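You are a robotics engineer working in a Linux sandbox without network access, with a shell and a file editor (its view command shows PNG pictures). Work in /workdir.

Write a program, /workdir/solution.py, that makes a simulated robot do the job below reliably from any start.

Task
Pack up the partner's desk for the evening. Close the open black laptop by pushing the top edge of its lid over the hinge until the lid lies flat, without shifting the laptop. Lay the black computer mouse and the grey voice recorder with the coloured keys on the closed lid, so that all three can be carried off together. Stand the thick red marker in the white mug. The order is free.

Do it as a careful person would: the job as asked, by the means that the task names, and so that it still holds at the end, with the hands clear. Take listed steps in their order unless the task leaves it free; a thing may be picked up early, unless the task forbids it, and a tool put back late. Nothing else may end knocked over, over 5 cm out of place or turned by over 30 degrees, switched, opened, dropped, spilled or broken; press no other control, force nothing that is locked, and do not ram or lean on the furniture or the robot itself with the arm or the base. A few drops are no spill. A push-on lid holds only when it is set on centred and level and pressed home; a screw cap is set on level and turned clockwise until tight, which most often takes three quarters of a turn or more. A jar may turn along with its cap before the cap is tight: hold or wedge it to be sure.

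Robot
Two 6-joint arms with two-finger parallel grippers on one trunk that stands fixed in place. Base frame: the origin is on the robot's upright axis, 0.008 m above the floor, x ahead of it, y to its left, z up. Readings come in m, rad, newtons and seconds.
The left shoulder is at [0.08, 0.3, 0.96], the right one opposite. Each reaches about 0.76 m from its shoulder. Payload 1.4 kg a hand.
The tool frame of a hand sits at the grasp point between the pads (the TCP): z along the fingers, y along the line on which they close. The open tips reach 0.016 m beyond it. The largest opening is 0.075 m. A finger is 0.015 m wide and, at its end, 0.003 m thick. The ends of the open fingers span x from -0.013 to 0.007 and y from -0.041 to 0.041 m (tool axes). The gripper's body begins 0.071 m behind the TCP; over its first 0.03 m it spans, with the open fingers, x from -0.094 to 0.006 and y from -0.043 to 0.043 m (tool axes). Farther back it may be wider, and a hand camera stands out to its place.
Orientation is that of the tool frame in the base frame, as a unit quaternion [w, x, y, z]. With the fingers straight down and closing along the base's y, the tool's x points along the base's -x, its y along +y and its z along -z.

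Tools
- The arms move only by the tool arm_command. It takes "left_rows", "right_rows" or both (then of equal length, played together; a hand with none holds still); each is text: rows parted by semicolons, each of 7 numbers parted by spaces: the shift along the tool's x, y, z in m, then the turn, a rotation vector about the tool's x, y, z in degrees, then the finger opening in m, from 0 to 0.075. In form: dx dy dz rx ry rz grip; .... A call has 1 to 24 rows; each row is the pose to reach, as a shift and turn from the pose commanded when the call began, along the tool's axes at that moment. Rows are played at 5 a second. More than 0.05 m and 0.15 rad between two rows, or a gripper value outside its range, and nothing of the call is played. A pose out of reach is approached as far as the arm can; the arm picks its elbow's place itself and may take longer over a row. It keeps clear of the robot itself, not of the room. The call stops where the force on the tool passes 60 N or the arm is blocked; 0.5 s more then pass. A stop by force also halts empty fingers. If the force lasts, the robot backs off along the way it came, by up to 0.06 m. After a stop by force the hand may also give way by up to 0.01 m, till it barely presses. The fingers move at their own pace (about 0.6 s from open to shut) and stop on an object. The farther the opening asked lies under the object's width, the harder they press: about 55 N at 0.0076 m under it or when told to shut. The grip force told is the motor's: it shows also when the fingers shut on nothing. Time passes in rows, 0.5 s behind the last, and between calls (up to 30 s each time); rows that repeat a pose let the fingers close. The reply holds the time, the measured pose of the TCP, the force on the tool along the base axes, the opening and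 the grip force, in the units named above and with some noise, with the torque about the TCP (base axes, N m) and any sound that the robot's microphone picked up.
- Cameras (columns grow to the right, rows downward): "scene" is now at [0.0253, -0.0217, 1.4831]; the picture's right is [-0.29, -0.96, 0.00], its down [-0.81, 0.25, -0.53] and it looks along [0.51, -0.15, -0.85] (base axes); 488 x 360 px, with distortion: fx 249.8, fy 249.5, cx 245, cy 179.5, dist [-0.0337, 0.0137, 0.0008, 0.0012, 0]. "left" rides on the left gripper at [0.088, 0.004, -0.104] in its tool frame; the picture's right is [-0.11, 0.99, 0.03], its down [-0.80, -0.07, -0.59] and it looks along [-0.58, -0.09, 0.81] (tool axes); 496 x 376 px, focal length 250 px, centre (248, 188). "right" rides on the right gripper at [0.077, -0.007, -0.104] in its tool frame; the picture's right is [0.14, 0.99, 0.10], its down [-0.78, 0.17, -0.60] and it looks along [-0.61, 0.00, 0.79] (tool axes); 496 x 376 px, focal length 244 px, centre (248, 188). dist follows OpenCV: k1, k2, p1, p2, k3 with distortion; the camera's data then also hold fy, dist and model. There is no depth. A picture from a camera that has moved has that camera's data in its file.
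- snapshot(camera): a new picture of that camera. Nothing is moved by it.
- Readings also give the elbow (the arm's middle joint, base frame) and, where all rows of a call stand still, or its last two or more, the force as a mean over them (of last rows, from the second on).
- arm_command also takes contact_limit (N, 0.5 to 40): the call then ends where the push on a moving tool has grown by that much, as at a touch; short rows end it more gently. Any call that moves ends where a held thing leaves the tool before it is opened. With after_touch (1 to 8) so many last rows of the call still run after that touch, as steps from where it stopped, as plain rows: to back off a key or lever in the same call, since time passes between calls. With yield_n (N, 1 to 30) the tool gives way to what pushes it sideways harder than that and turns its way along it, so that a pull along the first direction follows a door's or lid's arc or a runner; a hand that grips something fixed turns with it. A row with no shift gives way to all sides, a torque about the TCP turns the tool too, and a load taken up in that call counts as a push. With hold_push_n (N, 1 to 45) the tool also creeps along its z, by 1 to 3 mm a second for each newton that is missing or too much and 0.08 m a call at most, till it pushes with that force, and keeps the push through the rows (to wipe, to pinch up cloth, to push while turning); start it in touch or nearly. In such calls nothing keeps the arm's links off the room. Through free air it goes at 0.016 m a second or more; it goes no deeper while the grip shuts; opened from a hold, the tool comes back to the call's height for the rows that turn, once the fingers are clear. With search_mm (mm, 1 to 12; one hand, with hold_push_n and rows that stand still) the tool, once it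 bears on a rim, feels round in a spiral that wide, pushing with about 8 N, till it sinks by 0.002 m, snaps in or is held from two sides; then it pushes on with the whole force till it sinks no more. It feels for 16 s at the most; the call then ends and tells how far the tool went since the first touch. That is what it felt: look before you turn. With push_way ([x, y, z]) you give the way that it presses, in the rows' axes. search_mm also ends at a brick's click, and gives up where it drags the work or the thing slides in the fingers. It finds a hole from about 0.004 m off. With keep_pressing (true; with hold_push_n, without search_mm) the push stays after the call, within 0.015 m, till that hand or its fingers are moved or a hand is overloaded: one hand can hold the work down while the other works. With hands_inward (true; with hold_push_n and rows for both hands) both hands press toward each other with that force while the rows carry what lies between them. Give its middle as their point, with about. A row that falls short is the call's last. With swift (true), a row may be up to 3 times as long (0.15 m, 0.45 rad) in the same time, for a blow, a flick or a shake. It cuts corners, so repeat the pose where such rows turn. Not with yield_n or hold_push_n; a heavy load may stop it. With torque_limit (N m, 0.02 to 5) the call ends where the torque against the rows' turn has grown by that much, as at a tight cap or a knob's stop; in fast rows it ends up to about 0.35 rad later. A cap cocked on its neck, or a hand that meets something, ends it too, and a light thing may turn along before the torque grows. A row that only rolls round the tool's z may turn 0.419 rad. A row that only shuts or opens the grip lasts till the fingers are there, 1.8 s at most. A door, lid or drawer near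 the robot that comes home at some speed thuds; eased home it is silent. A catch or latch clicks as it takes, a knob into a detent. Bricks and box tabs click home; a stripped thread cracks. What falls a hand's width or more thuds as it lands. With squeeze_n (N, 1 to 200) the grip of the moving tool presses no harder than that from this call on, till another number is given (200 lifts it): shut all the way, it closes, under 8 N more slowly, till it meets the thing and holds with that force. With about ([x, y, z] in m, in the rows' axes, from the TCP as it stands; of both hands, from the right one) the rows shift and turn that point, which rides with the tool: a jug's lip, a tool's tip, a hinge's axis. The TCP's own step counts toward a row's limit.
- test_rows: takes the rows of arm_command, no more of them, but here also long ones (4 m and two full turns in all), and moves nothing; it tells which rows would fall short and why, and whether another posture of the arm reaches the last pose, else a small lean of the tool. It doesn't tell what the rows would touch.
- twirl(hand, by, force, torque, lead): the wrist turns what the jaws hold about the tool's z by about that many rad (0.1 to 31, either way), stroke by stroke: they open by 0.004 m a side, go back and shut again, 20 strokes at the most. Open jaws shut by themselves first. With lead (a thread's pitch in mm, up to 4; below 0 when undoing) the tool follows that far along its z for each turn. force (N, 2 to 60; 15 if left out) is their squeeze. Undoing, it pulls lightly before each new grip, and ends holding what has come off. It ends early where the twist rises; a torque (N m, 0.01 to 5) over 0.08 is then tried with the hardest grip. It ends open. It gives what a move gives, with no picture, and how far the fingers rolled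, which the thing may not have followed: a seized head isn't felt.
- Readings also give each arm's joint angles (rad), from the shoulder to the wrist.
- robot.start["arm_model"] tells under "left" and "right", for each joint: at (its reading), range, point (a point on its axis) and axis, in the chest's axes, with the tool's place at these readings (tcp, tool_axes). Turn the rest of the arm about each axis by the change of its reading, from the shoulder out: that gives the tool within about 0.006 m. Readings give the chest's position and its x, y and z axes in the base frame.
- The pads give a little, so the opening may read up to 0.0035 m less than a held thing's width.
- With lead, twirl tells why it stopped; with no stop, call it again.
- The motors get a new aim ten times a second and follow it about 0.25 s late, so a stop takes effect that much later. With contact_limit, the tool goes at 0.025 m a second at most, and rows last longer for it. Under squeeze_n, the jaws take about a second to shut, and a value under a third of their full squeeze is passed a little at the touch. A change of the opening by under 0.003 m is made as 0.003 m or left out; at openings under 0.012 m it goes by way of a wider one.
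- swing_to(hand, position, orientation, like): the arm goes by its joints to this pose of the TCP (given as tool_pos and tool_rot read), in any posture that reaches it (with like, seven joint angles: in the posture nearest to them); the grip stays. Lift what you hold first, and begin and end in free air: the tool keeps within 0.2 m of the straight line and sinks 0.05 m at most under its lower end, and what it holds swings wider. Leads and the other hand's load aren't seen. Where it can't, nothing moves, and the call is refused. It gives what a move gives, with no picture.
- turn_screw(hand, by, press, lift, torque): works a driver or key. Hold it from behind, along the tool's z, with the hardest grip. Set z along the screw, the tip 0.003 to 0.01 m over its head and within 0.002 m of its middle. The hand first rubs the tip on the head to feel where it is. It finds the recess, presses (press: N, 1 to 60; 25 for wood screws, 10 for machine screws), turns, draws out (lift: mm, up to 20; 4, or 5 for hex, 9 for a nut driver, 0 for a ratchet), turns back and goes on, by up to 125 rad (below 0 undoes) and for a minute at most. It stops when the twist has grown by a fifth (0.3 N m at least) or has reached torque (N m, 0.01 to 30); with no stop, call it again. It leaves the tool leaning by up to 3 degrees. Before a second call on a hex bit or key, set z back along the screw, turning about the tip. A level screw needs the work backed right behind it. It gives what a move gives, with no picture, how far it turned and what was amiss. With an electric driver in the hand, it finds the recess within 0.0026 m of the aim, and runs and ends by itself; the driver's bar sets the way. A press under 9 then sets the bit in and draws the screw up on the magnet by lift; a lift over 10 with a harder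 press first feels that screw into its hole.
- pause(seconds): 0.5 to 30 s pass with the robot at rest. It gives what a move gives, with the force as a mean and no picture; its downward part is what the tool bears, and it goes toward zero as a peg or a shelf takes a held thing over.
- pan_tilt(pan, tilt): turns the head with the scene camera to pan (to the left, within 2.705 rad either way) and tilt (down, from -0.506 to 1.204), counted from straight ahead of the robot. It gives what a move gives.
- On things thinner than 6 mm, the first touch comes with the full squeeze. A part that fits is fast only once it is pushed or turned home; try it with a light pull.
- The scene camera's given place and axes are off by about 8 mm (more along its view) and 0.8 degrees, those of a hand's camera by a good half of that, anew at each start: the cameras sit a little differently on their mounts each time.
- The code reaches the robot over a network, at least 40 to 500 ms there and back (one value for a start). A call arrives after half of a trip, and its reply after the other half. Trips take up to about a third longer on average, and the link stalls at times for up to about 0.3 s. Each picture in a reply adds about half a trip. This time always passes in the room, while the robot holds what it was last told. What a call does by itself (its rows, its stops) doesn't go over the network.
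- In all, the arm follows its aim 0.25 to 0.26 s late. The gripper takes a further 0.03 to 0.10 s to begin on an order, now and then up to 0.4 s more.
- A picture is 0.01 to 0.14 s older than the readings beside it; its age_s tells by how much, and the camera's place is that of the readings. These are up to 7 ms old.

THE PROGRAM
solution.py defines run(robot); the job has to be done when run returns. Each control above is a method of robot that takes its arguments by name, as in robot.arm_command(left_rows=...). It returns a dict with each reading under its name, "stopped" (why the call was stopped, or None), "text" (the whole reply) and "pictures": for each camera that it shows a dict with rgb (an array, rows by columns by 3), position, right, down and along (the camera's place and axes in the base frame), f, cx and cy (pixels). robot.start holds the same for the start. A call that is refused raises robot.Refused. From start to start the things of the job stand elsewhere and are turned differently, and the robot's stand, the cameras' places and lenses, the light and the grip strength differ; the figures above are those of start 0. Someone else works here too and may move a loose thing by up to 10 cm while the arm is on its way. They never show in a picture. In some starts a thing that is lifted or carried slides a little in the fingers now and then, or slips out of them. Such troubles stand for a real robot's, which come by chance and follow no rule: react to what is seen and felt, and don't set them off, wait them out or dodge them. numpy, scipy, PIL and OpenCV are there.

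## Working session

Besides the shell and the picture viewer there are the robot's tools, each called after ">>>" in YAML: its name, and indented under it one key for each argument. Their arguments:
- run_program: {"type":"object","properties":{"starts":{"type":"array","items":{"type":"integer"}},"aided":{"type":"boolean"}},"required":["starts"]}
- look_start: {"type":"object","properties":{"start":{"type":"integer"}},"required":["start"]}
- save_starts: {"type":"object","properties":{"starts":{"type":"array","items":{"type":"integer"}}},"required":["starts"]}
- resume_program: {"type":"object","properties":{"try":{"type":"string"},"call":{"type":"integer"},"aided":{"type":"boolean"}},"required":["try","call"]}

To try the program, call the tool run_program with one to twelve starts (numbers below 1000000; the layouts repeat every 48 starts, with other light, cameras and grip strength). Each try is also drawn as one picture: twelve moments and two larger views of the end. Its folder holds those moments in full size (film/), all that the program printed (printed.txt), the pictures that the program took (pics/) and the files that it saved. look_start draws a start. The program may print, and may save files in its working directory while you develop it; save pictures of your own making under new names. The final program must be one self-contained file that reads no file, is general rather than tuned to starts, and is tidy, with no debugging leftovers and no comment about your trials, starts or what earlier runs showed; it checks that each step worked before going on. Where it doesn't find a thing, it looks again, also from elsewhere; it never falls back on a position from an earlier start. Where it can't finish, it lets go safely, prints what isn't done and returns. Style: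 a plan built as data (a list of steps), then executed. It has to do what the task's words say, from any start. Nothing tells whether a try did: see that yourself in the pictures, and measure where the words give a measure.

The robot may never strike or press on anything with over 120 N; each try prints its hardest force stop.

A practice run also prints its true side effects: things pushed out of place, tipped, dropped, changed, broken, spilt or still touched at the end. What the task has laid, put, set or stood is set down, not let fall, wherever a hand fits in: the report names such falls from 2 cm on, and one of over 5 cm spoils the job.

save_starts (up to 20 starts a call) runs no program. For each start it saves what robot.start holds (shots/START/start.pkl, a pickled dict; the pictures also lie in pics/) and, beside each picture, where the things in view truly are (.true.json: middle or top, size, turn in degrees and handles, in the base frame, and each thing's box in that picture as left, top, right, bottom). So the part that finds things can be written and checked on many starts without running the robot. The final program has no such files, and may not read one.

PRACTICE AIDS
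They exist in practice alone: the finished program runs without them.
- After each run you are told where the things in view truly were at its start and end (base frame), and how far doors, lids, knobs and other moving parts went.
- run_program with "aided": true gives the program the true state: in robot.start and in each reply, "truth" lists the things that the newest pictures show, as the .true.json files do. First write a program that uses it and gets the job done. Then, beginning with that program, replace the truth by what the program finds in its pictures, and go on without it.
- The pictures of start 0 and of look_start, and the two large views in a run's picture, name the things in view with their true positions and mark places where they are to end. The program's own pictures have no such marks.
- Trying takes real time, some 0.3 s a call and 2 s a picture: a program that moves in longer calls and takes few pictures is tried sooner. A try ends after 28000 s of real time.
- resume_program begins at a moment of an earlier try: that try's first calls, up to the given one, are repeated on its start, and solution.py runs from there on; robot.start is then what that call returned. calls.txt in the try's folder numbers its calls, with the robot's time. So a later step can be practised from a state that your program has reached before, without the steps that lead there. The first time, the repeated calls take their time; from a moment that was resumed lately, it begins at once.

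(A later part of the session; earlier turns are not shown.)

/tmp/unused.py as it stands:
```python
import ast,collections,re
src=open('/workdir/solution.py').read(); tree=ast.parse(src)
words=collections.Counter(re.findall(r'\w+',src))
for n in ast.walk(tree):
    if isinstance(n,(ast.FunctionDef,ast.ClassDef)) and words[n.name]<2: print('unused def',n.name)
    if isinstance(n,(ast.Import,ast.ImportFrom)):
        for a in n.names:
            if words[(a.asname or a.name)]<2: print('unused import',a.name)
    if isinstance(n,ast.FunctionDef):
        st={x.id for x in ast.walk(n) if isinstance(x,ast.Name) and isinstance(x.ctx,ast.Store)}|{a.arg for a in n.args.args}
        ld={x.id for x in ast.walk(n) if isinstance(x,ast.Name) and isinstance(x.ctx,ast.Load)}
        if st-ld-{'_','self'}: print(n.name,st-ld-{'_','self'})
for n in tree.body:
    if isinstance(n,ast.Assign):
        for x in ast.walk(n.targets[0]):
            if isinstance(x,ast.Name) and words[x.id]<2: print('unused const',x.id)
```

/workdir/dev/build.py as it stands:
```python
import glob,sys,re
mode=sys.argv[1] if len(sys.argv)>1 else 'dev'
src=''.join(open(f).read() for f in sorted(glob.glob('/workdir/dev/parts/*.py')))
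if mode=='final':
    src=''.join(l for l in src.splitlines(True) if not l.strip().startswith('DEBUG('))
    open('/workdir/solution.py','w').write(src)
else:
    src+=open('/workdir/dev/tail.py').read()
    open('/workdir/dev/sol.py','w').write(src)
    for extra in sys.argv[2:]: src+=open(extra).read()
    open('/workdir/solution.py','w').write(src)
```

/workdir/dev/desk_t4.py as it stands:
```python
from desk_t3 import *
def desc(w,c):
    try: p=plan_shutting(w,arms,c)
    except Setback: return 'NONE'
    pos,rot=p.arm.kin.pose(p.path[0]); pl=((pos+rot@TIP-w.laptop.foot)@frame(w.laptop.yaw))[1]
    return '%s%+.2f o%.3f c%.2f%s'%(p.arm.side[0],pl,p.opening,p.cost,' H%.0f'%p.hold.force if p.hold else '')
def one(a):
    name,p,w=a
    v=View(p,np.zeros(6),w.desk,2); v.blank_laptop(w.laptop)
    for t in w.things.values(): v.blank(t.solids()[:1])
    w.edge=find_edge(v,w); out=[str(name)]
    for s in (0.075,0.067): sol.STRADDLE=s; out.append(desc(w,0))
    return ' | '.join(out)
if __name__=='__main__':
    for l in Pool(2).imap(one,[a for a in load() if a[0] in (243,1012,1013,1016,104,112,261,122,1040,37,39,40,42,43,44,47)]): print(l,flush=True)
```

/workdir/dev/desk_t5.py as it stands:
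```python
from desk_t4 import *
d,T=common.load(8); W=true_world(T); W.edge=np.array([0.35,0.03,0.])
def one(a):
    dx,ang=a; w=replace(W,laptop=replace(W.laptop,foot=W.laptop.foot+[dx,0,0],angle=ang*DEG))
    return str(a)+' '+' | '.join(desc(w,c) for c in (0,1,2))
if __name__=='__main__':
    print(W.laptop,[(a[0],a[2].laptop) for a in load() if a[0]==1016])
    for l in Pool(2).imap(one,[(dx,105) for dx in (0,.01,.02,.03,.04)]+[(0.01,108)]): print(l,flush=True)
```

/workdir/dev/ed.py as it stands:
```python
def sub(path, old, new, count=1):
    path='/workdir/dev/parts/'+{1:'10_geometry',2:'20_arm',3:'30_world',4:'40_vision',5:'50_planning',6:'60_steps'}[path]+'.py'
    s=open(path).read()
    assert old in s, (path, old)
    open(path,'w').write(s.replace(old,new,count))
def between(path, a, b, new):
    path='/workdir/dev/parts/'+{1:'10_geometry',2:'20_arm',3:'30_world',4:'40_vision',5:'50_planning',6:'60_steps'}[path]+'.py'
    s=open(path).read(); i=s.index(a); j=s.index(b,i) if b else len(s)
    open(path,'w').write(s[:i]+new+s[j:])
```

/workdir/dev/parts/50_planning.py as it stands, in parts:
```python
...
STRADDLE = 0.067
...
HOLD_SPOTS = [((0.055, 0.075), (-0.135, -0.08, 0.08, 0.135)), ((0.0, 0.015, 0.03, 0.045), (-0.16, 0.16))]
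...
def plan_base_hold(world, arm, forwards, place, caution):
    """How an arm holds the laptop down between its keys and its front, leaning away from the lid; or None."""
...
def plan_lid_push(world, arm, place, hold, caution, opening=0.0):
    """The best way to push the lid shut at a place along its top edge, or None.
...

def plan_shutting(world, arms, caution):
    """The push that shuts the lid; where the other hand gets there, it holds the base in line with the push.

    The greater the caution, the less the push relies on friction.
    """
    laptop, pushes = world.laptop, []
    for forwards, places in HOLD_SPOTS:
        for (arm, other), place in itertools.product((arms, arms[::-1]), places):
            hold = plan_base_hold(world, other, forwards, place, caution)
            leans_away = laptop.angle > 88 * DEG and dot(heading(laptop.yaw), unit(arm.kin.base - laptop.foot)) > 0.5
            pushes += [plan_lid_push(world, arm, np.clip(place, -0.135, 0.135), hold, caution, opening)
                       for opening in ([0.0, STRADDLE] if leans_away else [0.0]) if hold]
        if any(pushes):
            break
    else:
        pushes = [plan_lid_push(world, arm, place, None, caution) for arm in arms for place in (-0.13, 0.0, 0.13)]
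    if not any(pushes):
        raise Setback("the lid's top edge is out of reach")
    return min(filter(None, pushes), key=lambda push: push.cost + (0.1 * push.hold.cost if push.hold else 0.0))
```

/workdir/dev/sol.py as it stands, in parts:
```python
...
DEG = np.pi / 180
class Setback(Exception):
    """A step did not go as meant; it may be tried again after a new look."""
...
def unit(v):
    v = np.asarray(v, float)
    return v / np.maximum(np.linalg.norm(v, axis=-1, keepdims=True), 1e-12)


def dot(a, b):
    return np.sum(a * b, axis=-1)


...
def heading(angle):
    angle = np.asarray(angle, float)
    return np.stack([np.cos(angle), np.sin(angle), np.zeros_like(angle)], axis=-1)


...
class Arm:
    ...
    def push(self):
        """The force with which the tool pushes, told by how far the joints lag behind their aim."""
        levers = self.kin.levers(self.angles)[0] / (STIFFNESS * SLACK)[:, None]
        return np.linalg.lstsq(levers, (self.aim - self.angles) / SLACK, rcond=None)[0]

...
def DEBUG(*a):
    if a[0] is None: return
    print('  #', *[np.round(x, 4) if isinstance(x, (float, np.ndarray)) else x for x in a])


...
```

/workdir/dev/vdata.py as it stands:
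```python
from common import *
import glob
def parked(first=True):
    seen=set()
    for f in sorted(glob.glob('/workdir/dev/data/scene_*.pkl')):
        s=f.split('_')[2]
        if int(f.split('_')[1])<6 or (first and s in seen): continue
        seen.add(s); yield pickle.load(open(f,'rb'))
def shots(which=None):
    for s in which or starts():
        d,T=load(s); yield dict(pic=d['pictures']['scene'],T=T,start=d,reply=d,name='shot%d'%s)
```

```bash
cd /workdir/dev; cat > /tmp/e4.py <<'E'
import sys; sys.path.insert(0,'/workdir/dev')
from ed import *
between(5,'def plan_shutting(world, arms, caution):',None,'''def lid_pushes(world, arms, caution):
    """The pushes that can be made; where the other hand gets there, it holds the base in line with the push."""
    laptop, pushes = world.laptop, []
    for forwards, places in HOLD_SPOTS:
        for (arm, other), place in itertools.product((arms, arms[::-1]), places):
            hold = plan_base_hold(world, other, forwards, place, caution)
            leans_away = laptop.angle > 88 * DEG and dot(heading(laptop.yaw), unit(arm.kin.base - laptop.foot)) > 0.5
            pushes += [plan_lid_push(world, arm, np.clip(place, -0.135, 0.135), hold, caution, opening)
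                       for opening in ([0.0, STRADDLE] if leans_away else [0.0]) if hold]
        if any(pushes):
            break
    else:
        pushes = [plan_lid_push(world, arm, place, None, caution) for arm in arms for place in (-0.13, 0.0, 0.13)]
    return list(filter(None, pushes))


def plan_shutting(world, arms, caution):
    """The push that shuts the lid; for an edge that is barely in reach, one that gets less far over it.

    The greater the caution, the less the push relies on friction.
    """
    for angle in world.laptop.angle - np.radians([0.0, 2.5, 5.0, 7.5]):
        pushes = lid_pushes(replace(world, laptop=replace(world.laptop, angle=max(angle, 0.0))), arms, caution)
        if pushes:
            DEBUG('short', (world.laptop.angle - angle) / DEG)
            return min(pushes, key=lambda push: push.cost + (0.1 * push.hold.cost if push.hold else 0.0))
    raise Setback("the lid's top edge is out of reach")
''')
E
python3 /tmp/e4.py; python3 build.py dev; OMP_NUM_THREADS=1 python3 desk_t5.py | tail -6
```

```text
  # short 2.5
  # short 2.5
  # short 5.0
  # short 7.5
  # short 7.5
(0.01, 108) l-0.14 o0.067 c2.32 H33 | r+0.08 o0.067 c2.29 H18 | l-0.14 o0.067 c3.49 H33
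```

>>> run_program:
  starts: [88,248,296,344,136,91,92,95,85,87,160,218]
  aided: true

```text
start 88: the program ran to its end; ended at 655 s after 388 calls; force stops 0; side effects: none; picture: runs/059_start88/film.png
truly, at the start (base frame, m): partner laptop lid middle [0.645, -0.312, 0.879], turned to 105.0 degrees (shut 0.0, open 105.0); computer mouse middle [0.612, 0.142, 0.761], turned -162.0 degrees; partner laptop middle [0.524, -0.218, 0.749], turned -128.0 degrees; voice recorder middle [0.422, 0.115, 0.753], turned -65.0 degrees; marker middle [0.4, 0.252, 0.751], turned -6.0 degrees; mug middle [0.565, 0.292, 0.789], turned 153.0 degrees; partner laptop print key middle [0.467, -0.363, 0.756], slid to -0.0 (shut 0.0, open 0.002); partner laptop power key middle [0.509, -0.396, 0.756], slid to -0.0 (shut 0.0, open 0.002); voice recorder record key middle [0.418, 0.113, 0.765], slid to -0.0 (shut 0.0, open 0.002); voice recorder stop key middle [0.398, 0.103, 0.765], slid to -0.0 (shut 0.0, open 0.002); voice recorder play key middle [0.378, 0.094, 0.765], slid to -0.0 (shut 0.0, open 0.002); summons sheet middle [0.774, 0.482, 0.742], its own corners [[0.611, 0.564, 0.742], [0.642, 0.357, 0.742], [0.936, 0.4, 0.742], [0.905, 0.608, 0.742]], 100% lying open
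truly, at the end (base frame, m): partner laptop lid middle [0.524, -0.218, 0.763], turned to -0.0 degrees (shut 0.0, open 105.0); computer mouse middle [0.487, -0.258, 0.786], turned 36.0 degrees; partner laptop middle [0.524, -0.218, 0.749], turned -128.0 degrees; voice recorder middle [0.573, -0.165, 0.777], turned -126.0 degrees; marker middle [0.585, 0.287, 0.818], turned 22.0 degrees; mug middle [0.568, 0.288, 0.789], turned 153.0 degrees
truly, parts that move: partner laptop lid turns from 0 (shut) to 105 (open) degrees: 105 at the start, -0 to 106 on the way, -0 at the end; partner laptop print key slides from 0 (shut) to 2 (open) mm: -0 at the start, -0 to -0 on the way, -0 at the end; partner laptop power key slides from 0 (shut) to 2 (open) mm: -0 at the start, -0 to -0 on the way, -0 at the end; voice recorder record key slides from 0 (shut) to 2 (open) mm: -0 at the start, -0 to -0 on the way, -0 at the end; voice recorder stop key slides from 0 (shut) to 2 (open) mm: -0 at the start, -0 to -0 on the way, -0 at the end; voice recorder play key slides from 0 (shut) to 2 (open) mm: -0 at the start, -0 to -0 on the way, -0 at the end
Setback: stopped in row 3 (right hand): the held thing left the tool; the commanded pose is now the measured one
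The desk is packed up.

start 248: the program ran to its end; ended at 496 s after 312 calls; force stops 0; side effects: none; picture: runs/059_start248/film.png
truly, at the start (base frame, m): partner laptop lid middle [0.741, -0.101, 0.897], turned to 105.0 degrees (shut 0.0, open 105.0); computer mouse middle [0.625, 0.131, 0.78], turned 71.0 degrees; partner laptop middle [0.589, -0.122, 0.767], turned -82.0 degrees; voice recorder middle [0.452, 0.141, 0.77], turned -100.0 degrees; marker middle [0.422, 0.315, 0.768], turned -117.0 degrees; mug middle [0.593, 0.291, 0.807], turned 78.0 degrees; voice recorder play key middle [0.405, 0.15, 0.783], slid to -0.0 (shut 0.0, open 0.002); voice recorder stop key middle [0.426, 0.146, 0.783], slid to -0.0 (shut 0.0, open 0.002); voice recorder record key middle [0.448, 0.142, 0.783], slid to -0.0 (shut 0.0, open 0.002); partner laptop print key middle [0.654, -0.264, 0.774], slid to -0.0 (shut 0.0, open 0.002); partner laptop power key middle [0.706, -0.256, 0.774], slid to -0.0 (shut 0.0, open 0.002); summons sheet middle [0.765, 0.515, 0.76], its own corners [[0.599, 0.591, 0.76], [0.638, 0.384, 0.76], [0.93, 0.44, 0.76], [0.891, 0.646, 0.76]], 100% lying open
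truly, at the end (base frame, m): partner laptop lid middle [0.589, -0.123, 0.781], turned to -0.0 degrees (shut 0.0, open 105.0); computer mouse middle [0.593, -0.16, 0.804], turned 67.0 degrees; partner laptop middle [0.59, -0.123, 0.767], turned -82.0 degrees; voice recorder middle [0.581, -0.044, 0.795], turned -112.0 degrees; marker middle [0.583, 0.273, 0.835], turned 14.0 degrees; mug middle [0.597, 0.291, 0.807], turned 78.0 degrees
truly, parts that move: partner laptop lid turns from 0 (shut) to 105 (open) degrees: 105 at the start, -0 to 105.2 on the way, -0 at the end; voice recorder play key slides from 0 (shut) to 2 (open) mm: -0 at the start, -0 to -0 on the way, -0 at the end; voice recorder stop key slides from 0 (shut) to 2 (open) mm: -0 at the start, -0 to -0 on the way, -0 at the end; voice recorder record key slides from 0 (shut) to 2 (open) mm: -0 at the start, -0 to -0 on the way, -0 at the end; partner laptop print key slides from 0 (shut) to 2 (open) mm: -0 at the start, -0 to -0 on the way, -0 at the end; partner laptop power key slides from 0 (shut) to 2 (open) mm: -0 at the start, -0 to -0 on the way, -0 at the end
The desk is packed up.

start 296: the program ran to its end; ended at 552 s after 358 calls; force stops 0; side effects: none; picture: runs/059_start296/film.png
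truly, at the start (base frame, m): partner laptop lid middle [0.741, -0.101, 0.897], turned to 105.0 degrees (shut 0.0, open 105.0); computer mouse middle [0.625, 0.131, 0.78], turned 71.0 degrees; partner laptop middle [0.589, -0.122, 0.767], turned -82.0 degrees; voice recorder middle [0.452, 0.141, 0.77], turned -100.0 degrees; marker middle [0.422, 0.315, 0.768], turned -117.0 degrees; mug middle [0.593, 0.291, 0.807], turned 78.0 degrees; voice recorder play key middle [0.405, 0.15, 0.783], slid to -0.0 (shut 0.0, open 0.002); voice recorder stop key middle [0.426, 0.146, 0.783], slid to -0.0 (shut 0.0, open 0.002); voice recorder record key middle [0.448, 0.142, 0.783], slid to -0.0 (shut 0.0, open 0.002); partner laptop print key middle [0.654, -0.264, 0.774], slid to -0.0 (shut 0.0, open 0.002); partner laptop power key middle [0.706, -0.256, 0.774], slid to -0.0 (shut 0.0, open 0.002); summons sheet middle [0.765, 0.515, 0.76], its own corners [[0.599, 0.591, 0.76], [0.638, 0.384, 0.76], [0.93, 0.44, 0.76], [0.891, 0.646, 0.76]], 100% lying open
truly, at the end (base frame, m): partner laptop lid middle [0.589, -0.122, 0.781], turned to -0.0 degrees (shut 0.0, open 105.0); computer mouse middle [0.598, -0.163, 0.804], turned 64.0 degrees; partner laptop middle [0.589, -0.122, 0.767], turned -82.0 degrees; voice recorder middle [0.581, -0.041, 0.795], turned -112.0 degrees; marker middle [0.583, 0.272, 0.835], turned 120.0 degrees; mug middle [0.595, 0.291, 0.807], turned 78.0 degrees
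truly, parts that move: partner laptop lid turns from 0 (shut) to 105 (open) degrees: 105 at the start, -0 to 105.1 on the way, -0 at the end; voice recorder play key slides from 0 (shut) to 2 (open) mm: -0 at the start, -0 to -0 on the way, -0 at the end; voice recorder stop key slides from 0 (shut) to 2 (open) mm: -0 at the start, -0 to -0 on the way, -0 at the end; voice recorder record key slides from 0 (shut) to 2 (open) mm: -0 at the start, -0 to -0 on the way, -0 at the end; partner laptop print key slides from 0 (shut) to 2 (open) mm: -0 at the start, -0 to -0 on the way, -0 at the end; partner laptop power key slides from 0 (shut) to 2 (open) mm: -0 at the start, -0 to -0 on the way, -0 at the end
Setback: stopped in row 1 (right hand): the held thing left the tool; the commanded pose is now the measured one
The desk is packed up.

start 344: the program ran to its end; ended at 497 s after 341 calls; force stops 0; side effects: none; picture: runs/059_start344/film.png
truly, at the start (base frame, m): partner laptop lid middle [0.741, -0.101, 0.897], turned to 105.0 degrees (shut 0.0, open 105.0); computer mouse middle [0.625, 0.131, 0.78], turned 71.0 degrees; partner laptop middle [0.589, -0.122, 0.767], turned -82.0 degrees; voice recorder middle [0.452, 0.141, 0.77], turned -100.0 degrees; marker middle [0.422, 0.315, 0.768], turned -117.0 degrees; mug middle [0.593, 0.291, 0.807], turned 78.0 degrees; voice recorder play key middle [0.405, 0.15, 0.783], slid to -0.0 (shut 0.0, open 0.002); voice recorder stop key middle [0.426, 0.146, 0.783], slid to -0.0 (shut 0.0, open 0.002); voice recorder record key middle [0.448, 0.142, 0.783], slid to -0.0 (shut 0.0, open 0.002); partner laptop print key middle [0.654, -0.264, 0.774], slid to -0.0 (shut 0.0, open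 0.002); partner laptop power key middle [0.706, -0.256, 0.774], slid to -0.0 (shut 0.0, open 0.002); summons sheet middle [0.765, 0.515, 0.76], its own corners [[0.599, 0.591, 0.76], [0.638, 0.384, 0.76], [0.93, 0.44, 0.76], [0.891, 0.646, 0.76]], 100% lying open
truly, at the end (base frame, m): partner laptop lid middle [0.588, -0.122, 0.781], turned to -0.0 degrees (shut 0.0, open 105.0); computer mouse middle [0.591, -0.146, 0.804], turned 82.0 degrees; partner laptop middle [0.589, -0.122, 0.767], turned -82.0 degrees; voice recorder middle [0.584, -0.017, 0.795], turned -82.0 degrees; marker middle [0.599, 0.279, 0.829], turned -147.0 degrees; mug middle [0.595, 0.291, 0.807], turned 78.0 degrees
truly, parts that move: partner laptop lid turns from 0 (shut) to 105 (open) degrees: 105 at the start, -0 to 105.1 on the way, -0 at the end; voice recorder play key slides from 0 (shut) to 2 (open) mm: -0 at the start, -0 to -0 on the way, -0 at the end; voice recorder stop key slides from 0 (shut) to 2 (open) mm: -0 at the start, -0 to -0 on the way, -0 at the end; voice recorder record key slides from 0 (shut) to 2 (open) mm: -0 at the start, -0 to -0 on the way, -0 at the end; partner laptop print key slides from 0 (shut) to 2 (open) mm: -0 at the start, -0 to -0 on the way, -0 at the end; partner laptop power key slides from 0 (shut) to 2 (open) mm: -0 at the start, -0 to -0 on the way, -0 at the end
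The desk is packed up.

start 136: the program ran to its end; ended at 481 s after 343 calls; force stops 0; side effects: none; picture: runs/059_start136/film.png
truly, at the start (base frame, m): partner laptop lid middle [0.645, -0.312, 0.879], turned to 105.0 degrees (shut 0.0, open 105.0); computer mouse middle [0.612, 0.142, 0.761], turned -162.0 degrees; partner laptop middle [0.524, -0.218, 0.749], turned -128.0 degrees; voice recorder middle [0.422, 0.115, 0.753], turned -65.0 degrees; marker middle [0.4, 0.252, 0.751], turned -6.0 degrees; mug middle [0.565, 0.292, 0.789], turned 153.0 degrees; partner laptop print key middle [0.467, -0.363, 0.756], slid to -0.0 (shut 0.0, open 0.002); partner laptop power key middle [0.509, -0.396, 0.756], slid to -0.0 (shut 0.0, open 0.002); voice recorder record key middle [0.418, 0.113, 0.765], slid to -0.0 (shut 0.0, open 0.002); voice recorder stop key middle [0.398, 0.103, 0.765], slid to -0.0 (shut 0.0, open 0.002); voice recorder play key middle [0.378, 0.094, 0.765], slid to -0.0 (shut 0.0, open 0.002); summons sheet middle [0.774, 0.482, 0.742], its own corners [[0.611, 0.564, 0.742], [0.642, 0.357, 0.742], [0.936, 0.4, 0.742], [0.905, 0.608, 0.742]], 100% lying open
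truly, at the end (base frame, m): partner laptop lid middle [0.524, -0.218, 0.763], turned to -0.0 degrees (shut 0.0, open 105.0); computer mouse middle [0.489, -0.256, 0.786], turned 19.0 degrees; partner laptop middle [0.524, -0.218, 0.749], turned -128.0 degrees; voice recorder middle [0.563, -0.159, 0.777], turned -126.0 degrees; marker middle [0.58, 0.281, 0.818], turned 148.0 degrees; mug middle [0.569, 0.288, 0.789], turned 154.0 degrees
truly, parts that move: partner laptop lid turns from 0 (shut) to 105 (open) degrees: 105 at the start, -0 to 105.1 on the way, -0 at the end; partner laptop print key slides from 0 (shut) to 2 (open) mm: -0 at the start, -0 to -0 on the way, -0 at the end; partner laptop power key slides from 0 (shut) to 2 (open) mm: -0 at the start, -0 to -0 on the way, -0 at the end; voice recorder record key slides from 0 (shut) to 2 (open) mm: -0 at the start, -0 to -0 on the way, -0 at the end; voice recorder stop key slides from 0 (shut) to 2 (open) mm: -0 at the start, -0 to -0 on the way, -0 at the end; voice recorder play key slides from 0 (shut) to 2 (open) mm: -0 at the start, -0 to -0 on the way, -0 at the end
The desk is packed up.

start 91: the program ran to its end; ended at 466 s after 380 calls; force stops 0; side effects: none; picture: runs/059_start91/film.png
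truly, at the start (base frame, m): partner laptop lid middle [0.707, -0.341, 0.886], turned to 105.0 degrees (shut 0.0, open 105.0); computer mouse middle [0.607, 0.023, 0.768], turned 69.0 degrees; partner laptop middle [0.575, -0.265, 0.756], turned -120.0 degrees; voice recorder middle [0.441, 0.109, 0.76], turned 97.0 degrees; marker middle [0.43, 0.229, 0.758], turned -108.0 degrees; mug middle [0.531, 0.248, 0.796], turned 91.0 degrees; voice recorder record key middle [0.445, 0.109, 0.773], slid to -0.0 (shut 0.0, open 0.002); voice recorder stop key middle [0.467, 0.112, 0.773], slid to -0.0 (shut 0.0, open 0.002); voice recorder play key middle [0.489, 0.115, 0.773], slid to -0.0 (shut 0.0, open 0.002)
truly, at the end (base frame, m): partner laptop lid middle [0.574, -0.265, 0.77], turned to -0.0 degrees (shut 0.0, open 105.0); computer mouse middle [0.537, -0.324, 0.793], turned -136.0 degrees; partner laptop middle [0.575, -0.265, 0.756], turned -120.0 degrees; voice recorder middle [0.616, -0.197, 0.784], turned 72.0 degrees; marker middle [0.534, 0.218, 0.819], turned -86.0 degrees; mug middle [0.534, 0.246, 0.796], turned 91.0 degrees
truly, parts that move: partner laptop lid turns from 0 (shut) to 105 (open) degrees: 105 at the start, -0 to 105 on the way, -0 at the end; voice recorder record key slides from 0 (shut) to 2 (open) mm: -0 at the start, -0 to -0 on the way, -0 at the end; voice recorder stop key slides from 0 (shut) to 2 (open) mm: -0 at the start, -0 to -0 on the way, -0 at the end; voice recorder play key slides from 0 (shut) to 2 (open) mm: -0 at the start, -0 to -0 on the way, -0 at the end; partner laptop print key slides from 0 (shut) to 2 (open) mm: -0 at the start, -0 to -0 on the way, -0 at the end
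Setback: stopped in row 8 (right hand): the arm was blocked (hand on something outside); the commanded pose is now the measured one
The desk is packed up.

start 92: the program ran to its end; ended at 369 s after 289 calls; force stops 0; side effects: none; picture: runs/059_start92/film.png
truly, at the start (base frame, m): partner laptop lid middle [0.608, -0.306, 0.887], turned to 105.0 degrees (shut 0.0, open 105.0); computer mouse middle [0.558, 0.036, 0.769], turned 96.0 degrees; partner laptop middle [0.467, -0.246, 0.757], turned -113.0 degrees; voice recorder middle [0.391, 0.068, 0.761], turned 89.0 degrees; marker middle [0.503, 0.204, 0.759], turned 83.0 degrees; mug middle [0.6, 0.17, 0.797], turned 38.0 degrees; partner laptop print key middle [0.448, -0.401, 0.764], slid to -0.0 (shut 0.0, open 0.002); partner laptop power key middle [0.498, -0.422, 0.764], slid to -0.0 (shut 0.0, open 0.002); voice recorder record key middle [0.395, 0.068, 0.773], slid to -0.0 (shut 0.0, open 0.002); voice recorder stop key middle [0.417, 0.067, 0.773], slid to -0.0 (shut 0.0, open 0.002); voice recorder play key middle [0.439, 0.067, 0.773], slid to -0.0 (shut 0.0, open 0.002); costs sheet middle [0.781, -0.262, 0.75], its own corners [[0.831, -0.187, 0.75], [0.726, -0.19, 0.75], [0.731, -0.338, 0.75], [0.836, -0.334, 0.75]], 100% lying open; summons sheet middle [0.791, 0.39, 0.75], its own corners [[0.639, 0.491, 0.75], [0.646, 0.281, 0.75], [0.943, 0.29, 0.75], [0.936, 0.5, 0.75]], 100% lying open
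truly, at the end (base frame, m): partner laptop lid middle [0.466, -0.246, 0.771], turned to -0.0 degrees (shut 0.0, open 105.0); computer mouse middle [0.454, -0.269, 0.793], turned 59.0 degrees; partner laptop middle [0.467, -0.246, 0.757], turned -113.0 degrees; voice recorder middle [0.506, -0.153, 0.785], turned 68.0 degrees; marker middle [0.603, 0.154, 0.819], turned -7.0 degrees; mug middle [0.607, 0.167, 0.797], turned 38.0 degrees; voice recorder record key middle [0.51, -0.155, 0.798], slid to -0.0 (shut 0.0, open 0.002); voice recorder stop key middle [0.53, -0.163, 0.798], slid to -0.0 (shut 0.0, open 0.002)
truly, parts that move: partner laptop lid turns from 0 (shut) to 105 (open) degrees: 105 at the start, -0 to 105 on the way, -0 at the end; partner laptop print key slides from 0 (shut) to 2 (open) mm: -0 at the start, -0 to -0 on the way, -0 at the end; partner laptop power key slides from 0 (shut) to 2 (open) mm: -0 at the start, -0 to -0 on the way, -0 at the end; voice recorder record key slides from 0 (shut) to 2 (open) mm: -0 at the start, -0 to -0 on the way, -0 at the end; voice recorder stop key slides from 0 (shut) to 2 (open) mm: -0 at the start, -0 to -0 on the way, -0 at the end; voice recorder play key slides from 0 (shut) to 2 (open) mm: -0 at the start, -0 to -0 on the way, -0 at the end
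The desk is packed up.

start 95: the program ran to its end; ended at 353 s after 261 calls; force stops 0; side effects: none; picture: runs/059_start95/film.png
truly, at the start (base frame, m): partner laptop lid middle [0.597, -0.266, 0.881], turned to 105.0 degrees (shut 0.0, open 105.0); computer mouse middle [0.549, 0.132, 0.762], turned 79.0 degrees; partner laptop middle [0.456, -0.208, 0.751], turned -112.0 degrees; voice recorder middle [0.363, 0.138, 0.754], turned 82.0 degrees; marker middle [0.345, 0.318, 0.752], turned 143.0 degrees; mug middle [0.558, 0.245, 0.791], turned 151.0 degrees; partner laptop print key middle [0.44, -0.363, 0.757], slid to -0.0 (shut 0.0, open 0.002); partner laptop power key middle [0.489, -0.383, 0.757], slid to -0.0 (shut 0.0, open 0.002); voice recorder record key middle [0.367, 0.138, 0.767], slid to -0.0 (shut 0.0, open 0.002); voice recorder stop key middle [0.389, 0.135, 0.767], slid to -0.0 (shut 0.0, open 0.002); voice recorder play key middle [0.41, 0.132, 0.767], slid to -0.0 (shut 0.0, open 0.002); summons sheet middle [0.707, 0.478, 0.744], its own corners [[0.545, 0.56, 0.744], [0.575, 0.353, 0.744], [0.869, 0.396, 0.744], [0.838, 0.604, 0.743]], 100% lying open; costs sheet middle [0.772, -0.171, 0.744], its own corners [[0.813, -0.09, 0.743], [0.709, -0.106, 0.743], [0.73, -0.252, 0.743], [0.834, -0.237, 0.743]], 100% lying open; court diary middle [0.797, 0.198, 0.782], turned -88.0 degrees
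truly, at the end (base frame, m): partner laptop lid middle [0.455, -0.207, 0.765], turned to -0.0 degrees (shut 0.0, open 105.0); computer mouse middle [0.426, -0.231, 0.786], turned 17.0 degrees; partner laptop middle [0.456, -0.208, 0.751], turned -112.0 degrees; voice recorder middle [0.493, -0.114, 0.779], turned 68.0 degrees; marker middle [0.569, 0.231, 0.819], turned -79.0 degrees; mug middle [0.562, 0.244, 0.791], turned 152.0 degrees
truly, parts that move: partner laptop lid turns from 0 (shut) to 105 (open) degrees: 105 at the start, -0 to 106 on the way, -0 at the end; partner laptop print key slides from 0 (shut) to 2 (open) mm: -0 at the start, -0 to -0 on the way, -0 at the end; partner laptop power key slides from 0 (shut) to 2 (open) mm: -0 at the start, -0 to -0 on the way, -0 at the end; voice recorder record key slides from 0 (shut) to 2 (open) mm: -0 at the start, -0 to -0 on the way, -0 at the end; voice recorder stop key slides from 0 (shut) to 2 (open) mm: -0 at the start, -0 to -0 on the way, -0 at the end; voice recorder play key slides from 0 (shut) to 2 (open) mm: -0 at the start, -0 to -0 on the way, -0 at the end
Setback: the mouse has slipped from the fingers
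The desk is packed up.

start 85: the program ran to its end; ended at 437 s after 278 calls; force stops 0; side effects: none; picture: runs/059_start85/film.png
truly, at the start (base frame, m): partner laptop lid middle [0.668, -0.266, 0.888], turned to 105.0 degrees (shut 0.0, open 105.0); computer mouse middle [0.607, 0.19, 0.769], turned 103.0 degrees; partner laptop middle [0.54, -0.181, 0.758], turned -124.0 degrees; voice recorder middle [0.459, 0.125, 0.762], turned -86.0 degrees; marker middle [0.437, 0.26, 0.76], turned 135.0 degrees; mug middle [0.534, 0.4, 0.798], turned -15.0 degrees; partner laptop print key middle [0.494, -0.33, 0.765], slid to -0.0 (shut 0.0, open 0.002); partner laptop power key middle [0.539, -0.359, 0.765], slid to -0.0 (shut 0.0, open 0.002); voice recorder play key middle [0.411, 0.121, 0.774], slid to -0.0 (shut 0.0, open 0.002); voice recorder stop key middle [0.433, 0.123, 0.774], slid to -0.0 (shut 0.0, open 0.002); voice recorder record key middle [0.455, 0.124, 0.774], slid to -0.0 (shut 0.0, open 0.002); summons sheet middle [0.754, 0.534, 0.751], its own corners [[0.589, 0.611, 0.751], [0.626, 0.404, 0.751], [0.919, 0.457, 0.751], [0.882, 0.663, 0.751]], 100% lying open
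truly, at the end (base frame, m): partner laptop lid middle [0.54, -0.181, 0.772], turned to -0.0 degrees (shut 0.0, open 105.0); computer mouse middle [0.473, -0.16, 0.793], turned 51.0 degrees; partner laptop middle [0.541, -0.181, 0.758], turned -123.0 degrees; voice recorder middle [0.586, -0.117, 0.786], turned -128.0 degrees; marker middle [0.552, 0.424, 0.827], turned -164.0 degrees; mug middle [0.547, 0.407, 0.798], turned -19.0 degrees
truly, parts that move: partner laptop lid turns from 0 (shut) to 105 (open) degrees: 105 at the start, -0 to 105.5 on the way, -0 at the end; partner laptop print key slides from 0 (shut) to 2 (open) mm: -0 at the start, -0 to -0 on the way, -0 at the end; partner laptop power key slides from 0 (shut) to 2 (open) mm: -0 at the start, -0 to -0 on the way, -0 at the end; voice recorder play key slides from 0 (shut) to 2 (open) mm: -0 at the start, -0 to -0 on the way, -0 at the end; voice recorder stop key slides from 0 (shut) to 2 (open) mm: -0 at the start, -0 to -0 on the way, -0 at the end; voice recorder record key slides from 0 (shut) to 2 (open) mm: -0 at the start, -0 to -0 on the way, -0 at the end
The desk is packed up.

start 87: the program ran to its end; ended at 525 s after 416 calls; force stops 0; side effects: none; picture: runs/059_start87/film.png
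truly, at the start (base frame, m): partner laptop lid middle [0.655, -0.247, 0.879], turned to 105.0 degrees (shut 0.0, open 105.0); computer mouse middle [0.589, 0.116, 0.759], turned 90.0 degrees; partner laptop middle [0.503, -0.231, 0.749], turned -96.0 degrees; voice recorder middle [0.437, 0.113, 0.752], turned 89.0 degrees; marker middle [0.451, 0.189, 0.75], turned 179.0 degrees; mug middle [0.482, 0.314, 0.789], turned -174.0 degrees; partner laptop print key middle [0.531, -0.384, 0.756], slid to -0.0 (shut 0.0, open 0.002); voice recorder record key middle [0.441, 0.113, 0.765], slid to -0.0 (shut 0.0, open 0.002); voice recorder stop key middle [0.463, 0.113, 0.765], slid to -0.0 (shut 0.0, open 0.002); voice recorder play key middle [0.485, 0.113, 0.765], slid to -0.0 (shut 0.0, open 0.002); partner laptop power key middle [0.584, -0.389, 0.756], slid to -0.0 (shut 0.0, open 0.002); summons sheet middle [0.681, 0.518, 0.742], its own corners [[0.513, 0.586, 0.742], [0.561, 0.382, 0.742], [0.85, 0.45, 0.742], [0.801, 0.655, 0.741]], 100% lying open; court diary middle [0.786, 0.258, 0.781], turned -75.0 degrees; paper stack middle [0.816, 0.26, 0.755], turned -75.0 degrees
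truly, at the end (base frame, m): partner laptop lid middle [0.502, -0.23, 0.763], turned to -0.0 degrees (shut 0.0, open 105.0); computer mouse middle [0.528, -0.266, 0.784], turned 174.0 degrees; partner laptop middle [0.503, -0.231, 0.749], turned -96.0 degrees; voice recorder middle [0.508, -0.132, 0.777], turned 84.0 degrees; marker middle [0.512, 0.334, 0.817], turned -123.0 degrees; mug middle [0.482, 0.314, 0.789], turned -174.0 degrees; voice recorder record key middle [0.512, -0.132, 0.79], slid to -0.0 (shut 0.0, open 0.002)
truly, parts that move: partner laptop lid turns from 0 (shut) to 105 (open) degrees: 105 at the start, -0 to 105 on the way, -0 at the end; partner laptop print key slides from 0 (shut) to 2 (open) mm: -0 at the start, -0 to -0 on the way, -0 at the end; voice recorder record key slides from 0 (shut) to 2 (open) mm: -0 at the start, -0 to -0 on the way, -0 at the end; voice recorder stop key slides from 0 (shut) to 2 (open) mm: -0 at the start, -0 to -0 on the way, -0 at the end; voice recorder play key slides from 0 (shut) to 2 (open) mm: -0 at the start, -0 to -0 on the way, -0 at the end; partner laptop power key slides from 0 (shut) to 2 (open) mm: -0 at the start, -0 to -0 on the way, -0 at the end
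Setback: the right arm did not get to where it was sent
Setback: stopped in row 3 (left hand): the held thing left the tool; the commanded pose is now the measured one
The desk is packed up.

start 160: the program ran to its end; ended at 648 s after 549 calls; force stops 0; side effects: none; picture: runs/059_start160/film.png
truly, at the start (base frame, m): partner laptop lid middle [0.669, -0.204, 0.881], turned to 105.0 degrees (shut 0.0, open 105.0); computer mouse middle [0.607, 0.12, 0.762], turned 174.0 degrees; partner laptop middle [0.517, -0.194, 0.751], turned -94.0 degrees; voice recorder middle [0.425, 0.215, 0.755], turned -172.0 degrees; marker middle [0.396, 0.359, 0.753], turned -28.0 degrees; mug middle [0.546, 0.306, 0.791], turned 110.0 degrees; voice recorder play key middle [0.418, 0.262, 0.767], slid to -0.0 (shut 0.0, open 0.002); voice recorder stop key middle [0.421, 0.24, 0.767], slid to -0.0 (shut 0.0, open 0.002); voice recorder record key middle [0.424, 0.219, 0.767], slid to -0.0 (shut 0.0, open 0.002); partner laptop print key middle [0.55, -0.346, 0.758], slid to -0.0 (shut 0.0, open 0.002); partner laptop power key middle [0.603, -0.35, 0.758], slid to -0.0 (shut 0.0, open 0.002); court diary middle [0.825, 0.208, 0.784], turned -72.0 degrees; summons sheet middle [0.761, 0.52, 0.744], its own corners [[0.599, 0.602, 0.744], [0.63, 0.394, 0.744], [0.924, 0.439, 0.744], [0.892, 0.646, 0.744]], 100% lying open
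truly, at the end (base frame, m): partner laptop lid middle [0.516, -0.194, 0.765], turned to -0.0 degrees (shut 0.0, open 105.0); computer mouse middle [0.515, -0.274, 0.786], turned -122.0 degrees; partner laptop middle [0.517, -0.194, 0.751], turned -94.0 degrees; voice recorder middle [0.537, -0.114, 0.779], turned -125.0 degrees; marker middle [0.56, 0.277, 0.813], turned 117.0 degrees; mug middle [0.551, 0.303, 0.791], turned 110.0 degrees
truly, parts that move: partner laptop lid turns from 0 (shut) to 105 (open) degrees: 105 at the start, -0 to 105 on the way, -0 at the end; voice recorder play key slides from 0 (shut) to 2 (open) mm: -0 at the start, -0 to -0 on the way, -0 at the end; voice recorder stop key slides from 0 (shut) to 2 (open) mm: -0 at the start, -0 to -0 on the way, -0 at the end; voice recorder record key slides from 0 (shut) to 2 (open) mm: -0 at the start, -0 to -0 on the way, -0 at the end; partner laptop print key slides from 0 (shut) to 2 (open) mm: -0 at the start, -0 to -0 on the way, -0 at the end; partner laptop power key slides from 0 (shut) to 2 (open) mm: -0 at the start, -0 to -0 on the way, -0 at the end
Setback: the fingers slipped off the lid
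Setback: the right arm did not get to where it was sent
Setback: stopped in row 1 (left hand): the held thing left the tool; the commanded pose is now the measured one
The desk is packed up.

start 218: the program ran to its end; ended at 416 s after 308 calls; force stops 0; side effects: none; picture: runs/059_start218/film.png
truly, at the start (base frame, m): partner laptop lid middle [0.643, -0.196, 0.88], turned to 103.4 degrees (shut 0.0, open 105.0); computer mouse middle [0.645, 0.114, 0.762], turned -12.0 degrees; partner laptop middle [0.495, -0.173, 0.749], turned -99.0 degrees; voice recorder middle [0.469, 0.096, 0.752], turned 69.0 degrees; marker middle [0.472, 0.242, 0.75], turned -69.0 degrees; mug middle [0.581, 0.28, 0.789], turned -100.0 degrees; partner laptop print key middle [0.515, -0.328, 0.756], slid to -0.0 (shut 0.0, open 0.002); partner laptop power key middle [0.568, -0.336, 0.756], slid to -0.0 (shut 0.0, open 0.002); voice recorder record key middle [0.473, 0.095, 0.765], slid to -0.0 (shut 0.0, open 0.002); voice recorder stop key middle [0.494, 0.087, 0.765], slid to -0.0 (shut 0.0, open 0.002); voice recorder play key middle [0.514, 0.079, 0.765], slid to -0.0 (shut 0.0, open 0.002)
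truly, at the end (base frame, m): partner laptop lid middle [0.494, -0.173, 0.763], turned to -0.0 degrees (shut 0.0, open 105.0); computer mouse middle [0.485, -0.224, 0.786], turned -144.0 degrees; partner laptop middle [0.495, -0.173, 0.749], turned -99.0 degrees; voice recorder middle [0.518, -0.071, 0.777], turned 81.0 degrees; marker middle [0.6, 0.296, 0.811], turned 16.0 degrees; mug middle [0.587, 0.279, 0.789], turned -101.0 degrees
truly, parts that move: partner laptop lid turns from 0 (shut) to 105 (open) degrees: 103.4 at the start, -0 to 103.5 on the way, -0 at the end; partner laptop print key slides from 0 (shut) to 2 (open) mm: -0 at the start, -0 to -0 on the way, -0 at the end; partner laptop power key slides from 0 (shut) to 2 (open) mm: -0 at the start, -0 to -0 on the way, -0 at the end; voice recorder record key slides from 0 (shut) to 2 (open) mm: -0 at the start, -0 to -0 on the way, -0 at the end; voice recorder stop key slides from 0 (shut) to 2 (open) mm: -0 at the start, -0 to -0 on the way, -0 at the end; voice recorder play key slides from 0 (shut) to 2 (open) mm: -0 at the start, -0 to -0 on the way, -0 at the end
The desk is packed up.
```

```bash
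cd /workdir/dev; cp -r parts parts_bak_059; python3 build.py final; cd ..; cp solution.py dev/final_060.py; awk 'length>120' solution.py; python3 /tmp/unused.py; grep -n -i -e debug -e truth solution.py; python3 -c "import solution; print('ok')"; wc -l solution.py; python3 -c "
import random; random.seed(60); L=list(range(48)); random.shuffle(L)
for k in range(4): print([48*random.randrange(100,20000)+l for l in L[12*k:12*k+12]], L[12*k:12*k+12])"
```

```text
unused def run
ok
1950 solution.py
[915607, 196716, 791574, 505626, 781467, 581998, 596873, 142426, 831080, 156093, 57526, 43852] [7, 12, 6, 42, 27, 46, 41, 10, 8, 45, 22, 28]
[882656, 148399, 132513, 280024, 617715, 500689, 887345, 879538, 616987, 615530, 862743, 270164] [32, 31, 33, 40, 3, 1, 17, 34, 43, 26, 39, 20]
[535535, 530483, 728980, 126901, 807623, 937129, 608317, 43008, 696111, 405974, 836424, 214028] [47, 35, 4, 37, 23, 25, 13, 0, 15, 38, 24, 44]
[180107, 358325, 660434, 878853, 144557, 867582, 682478, 77200, 804153, 761892, 30018, 675667] [11, 5, 2, 21, 29, 30, 14, 16, 9, 36, 18, 19]
```

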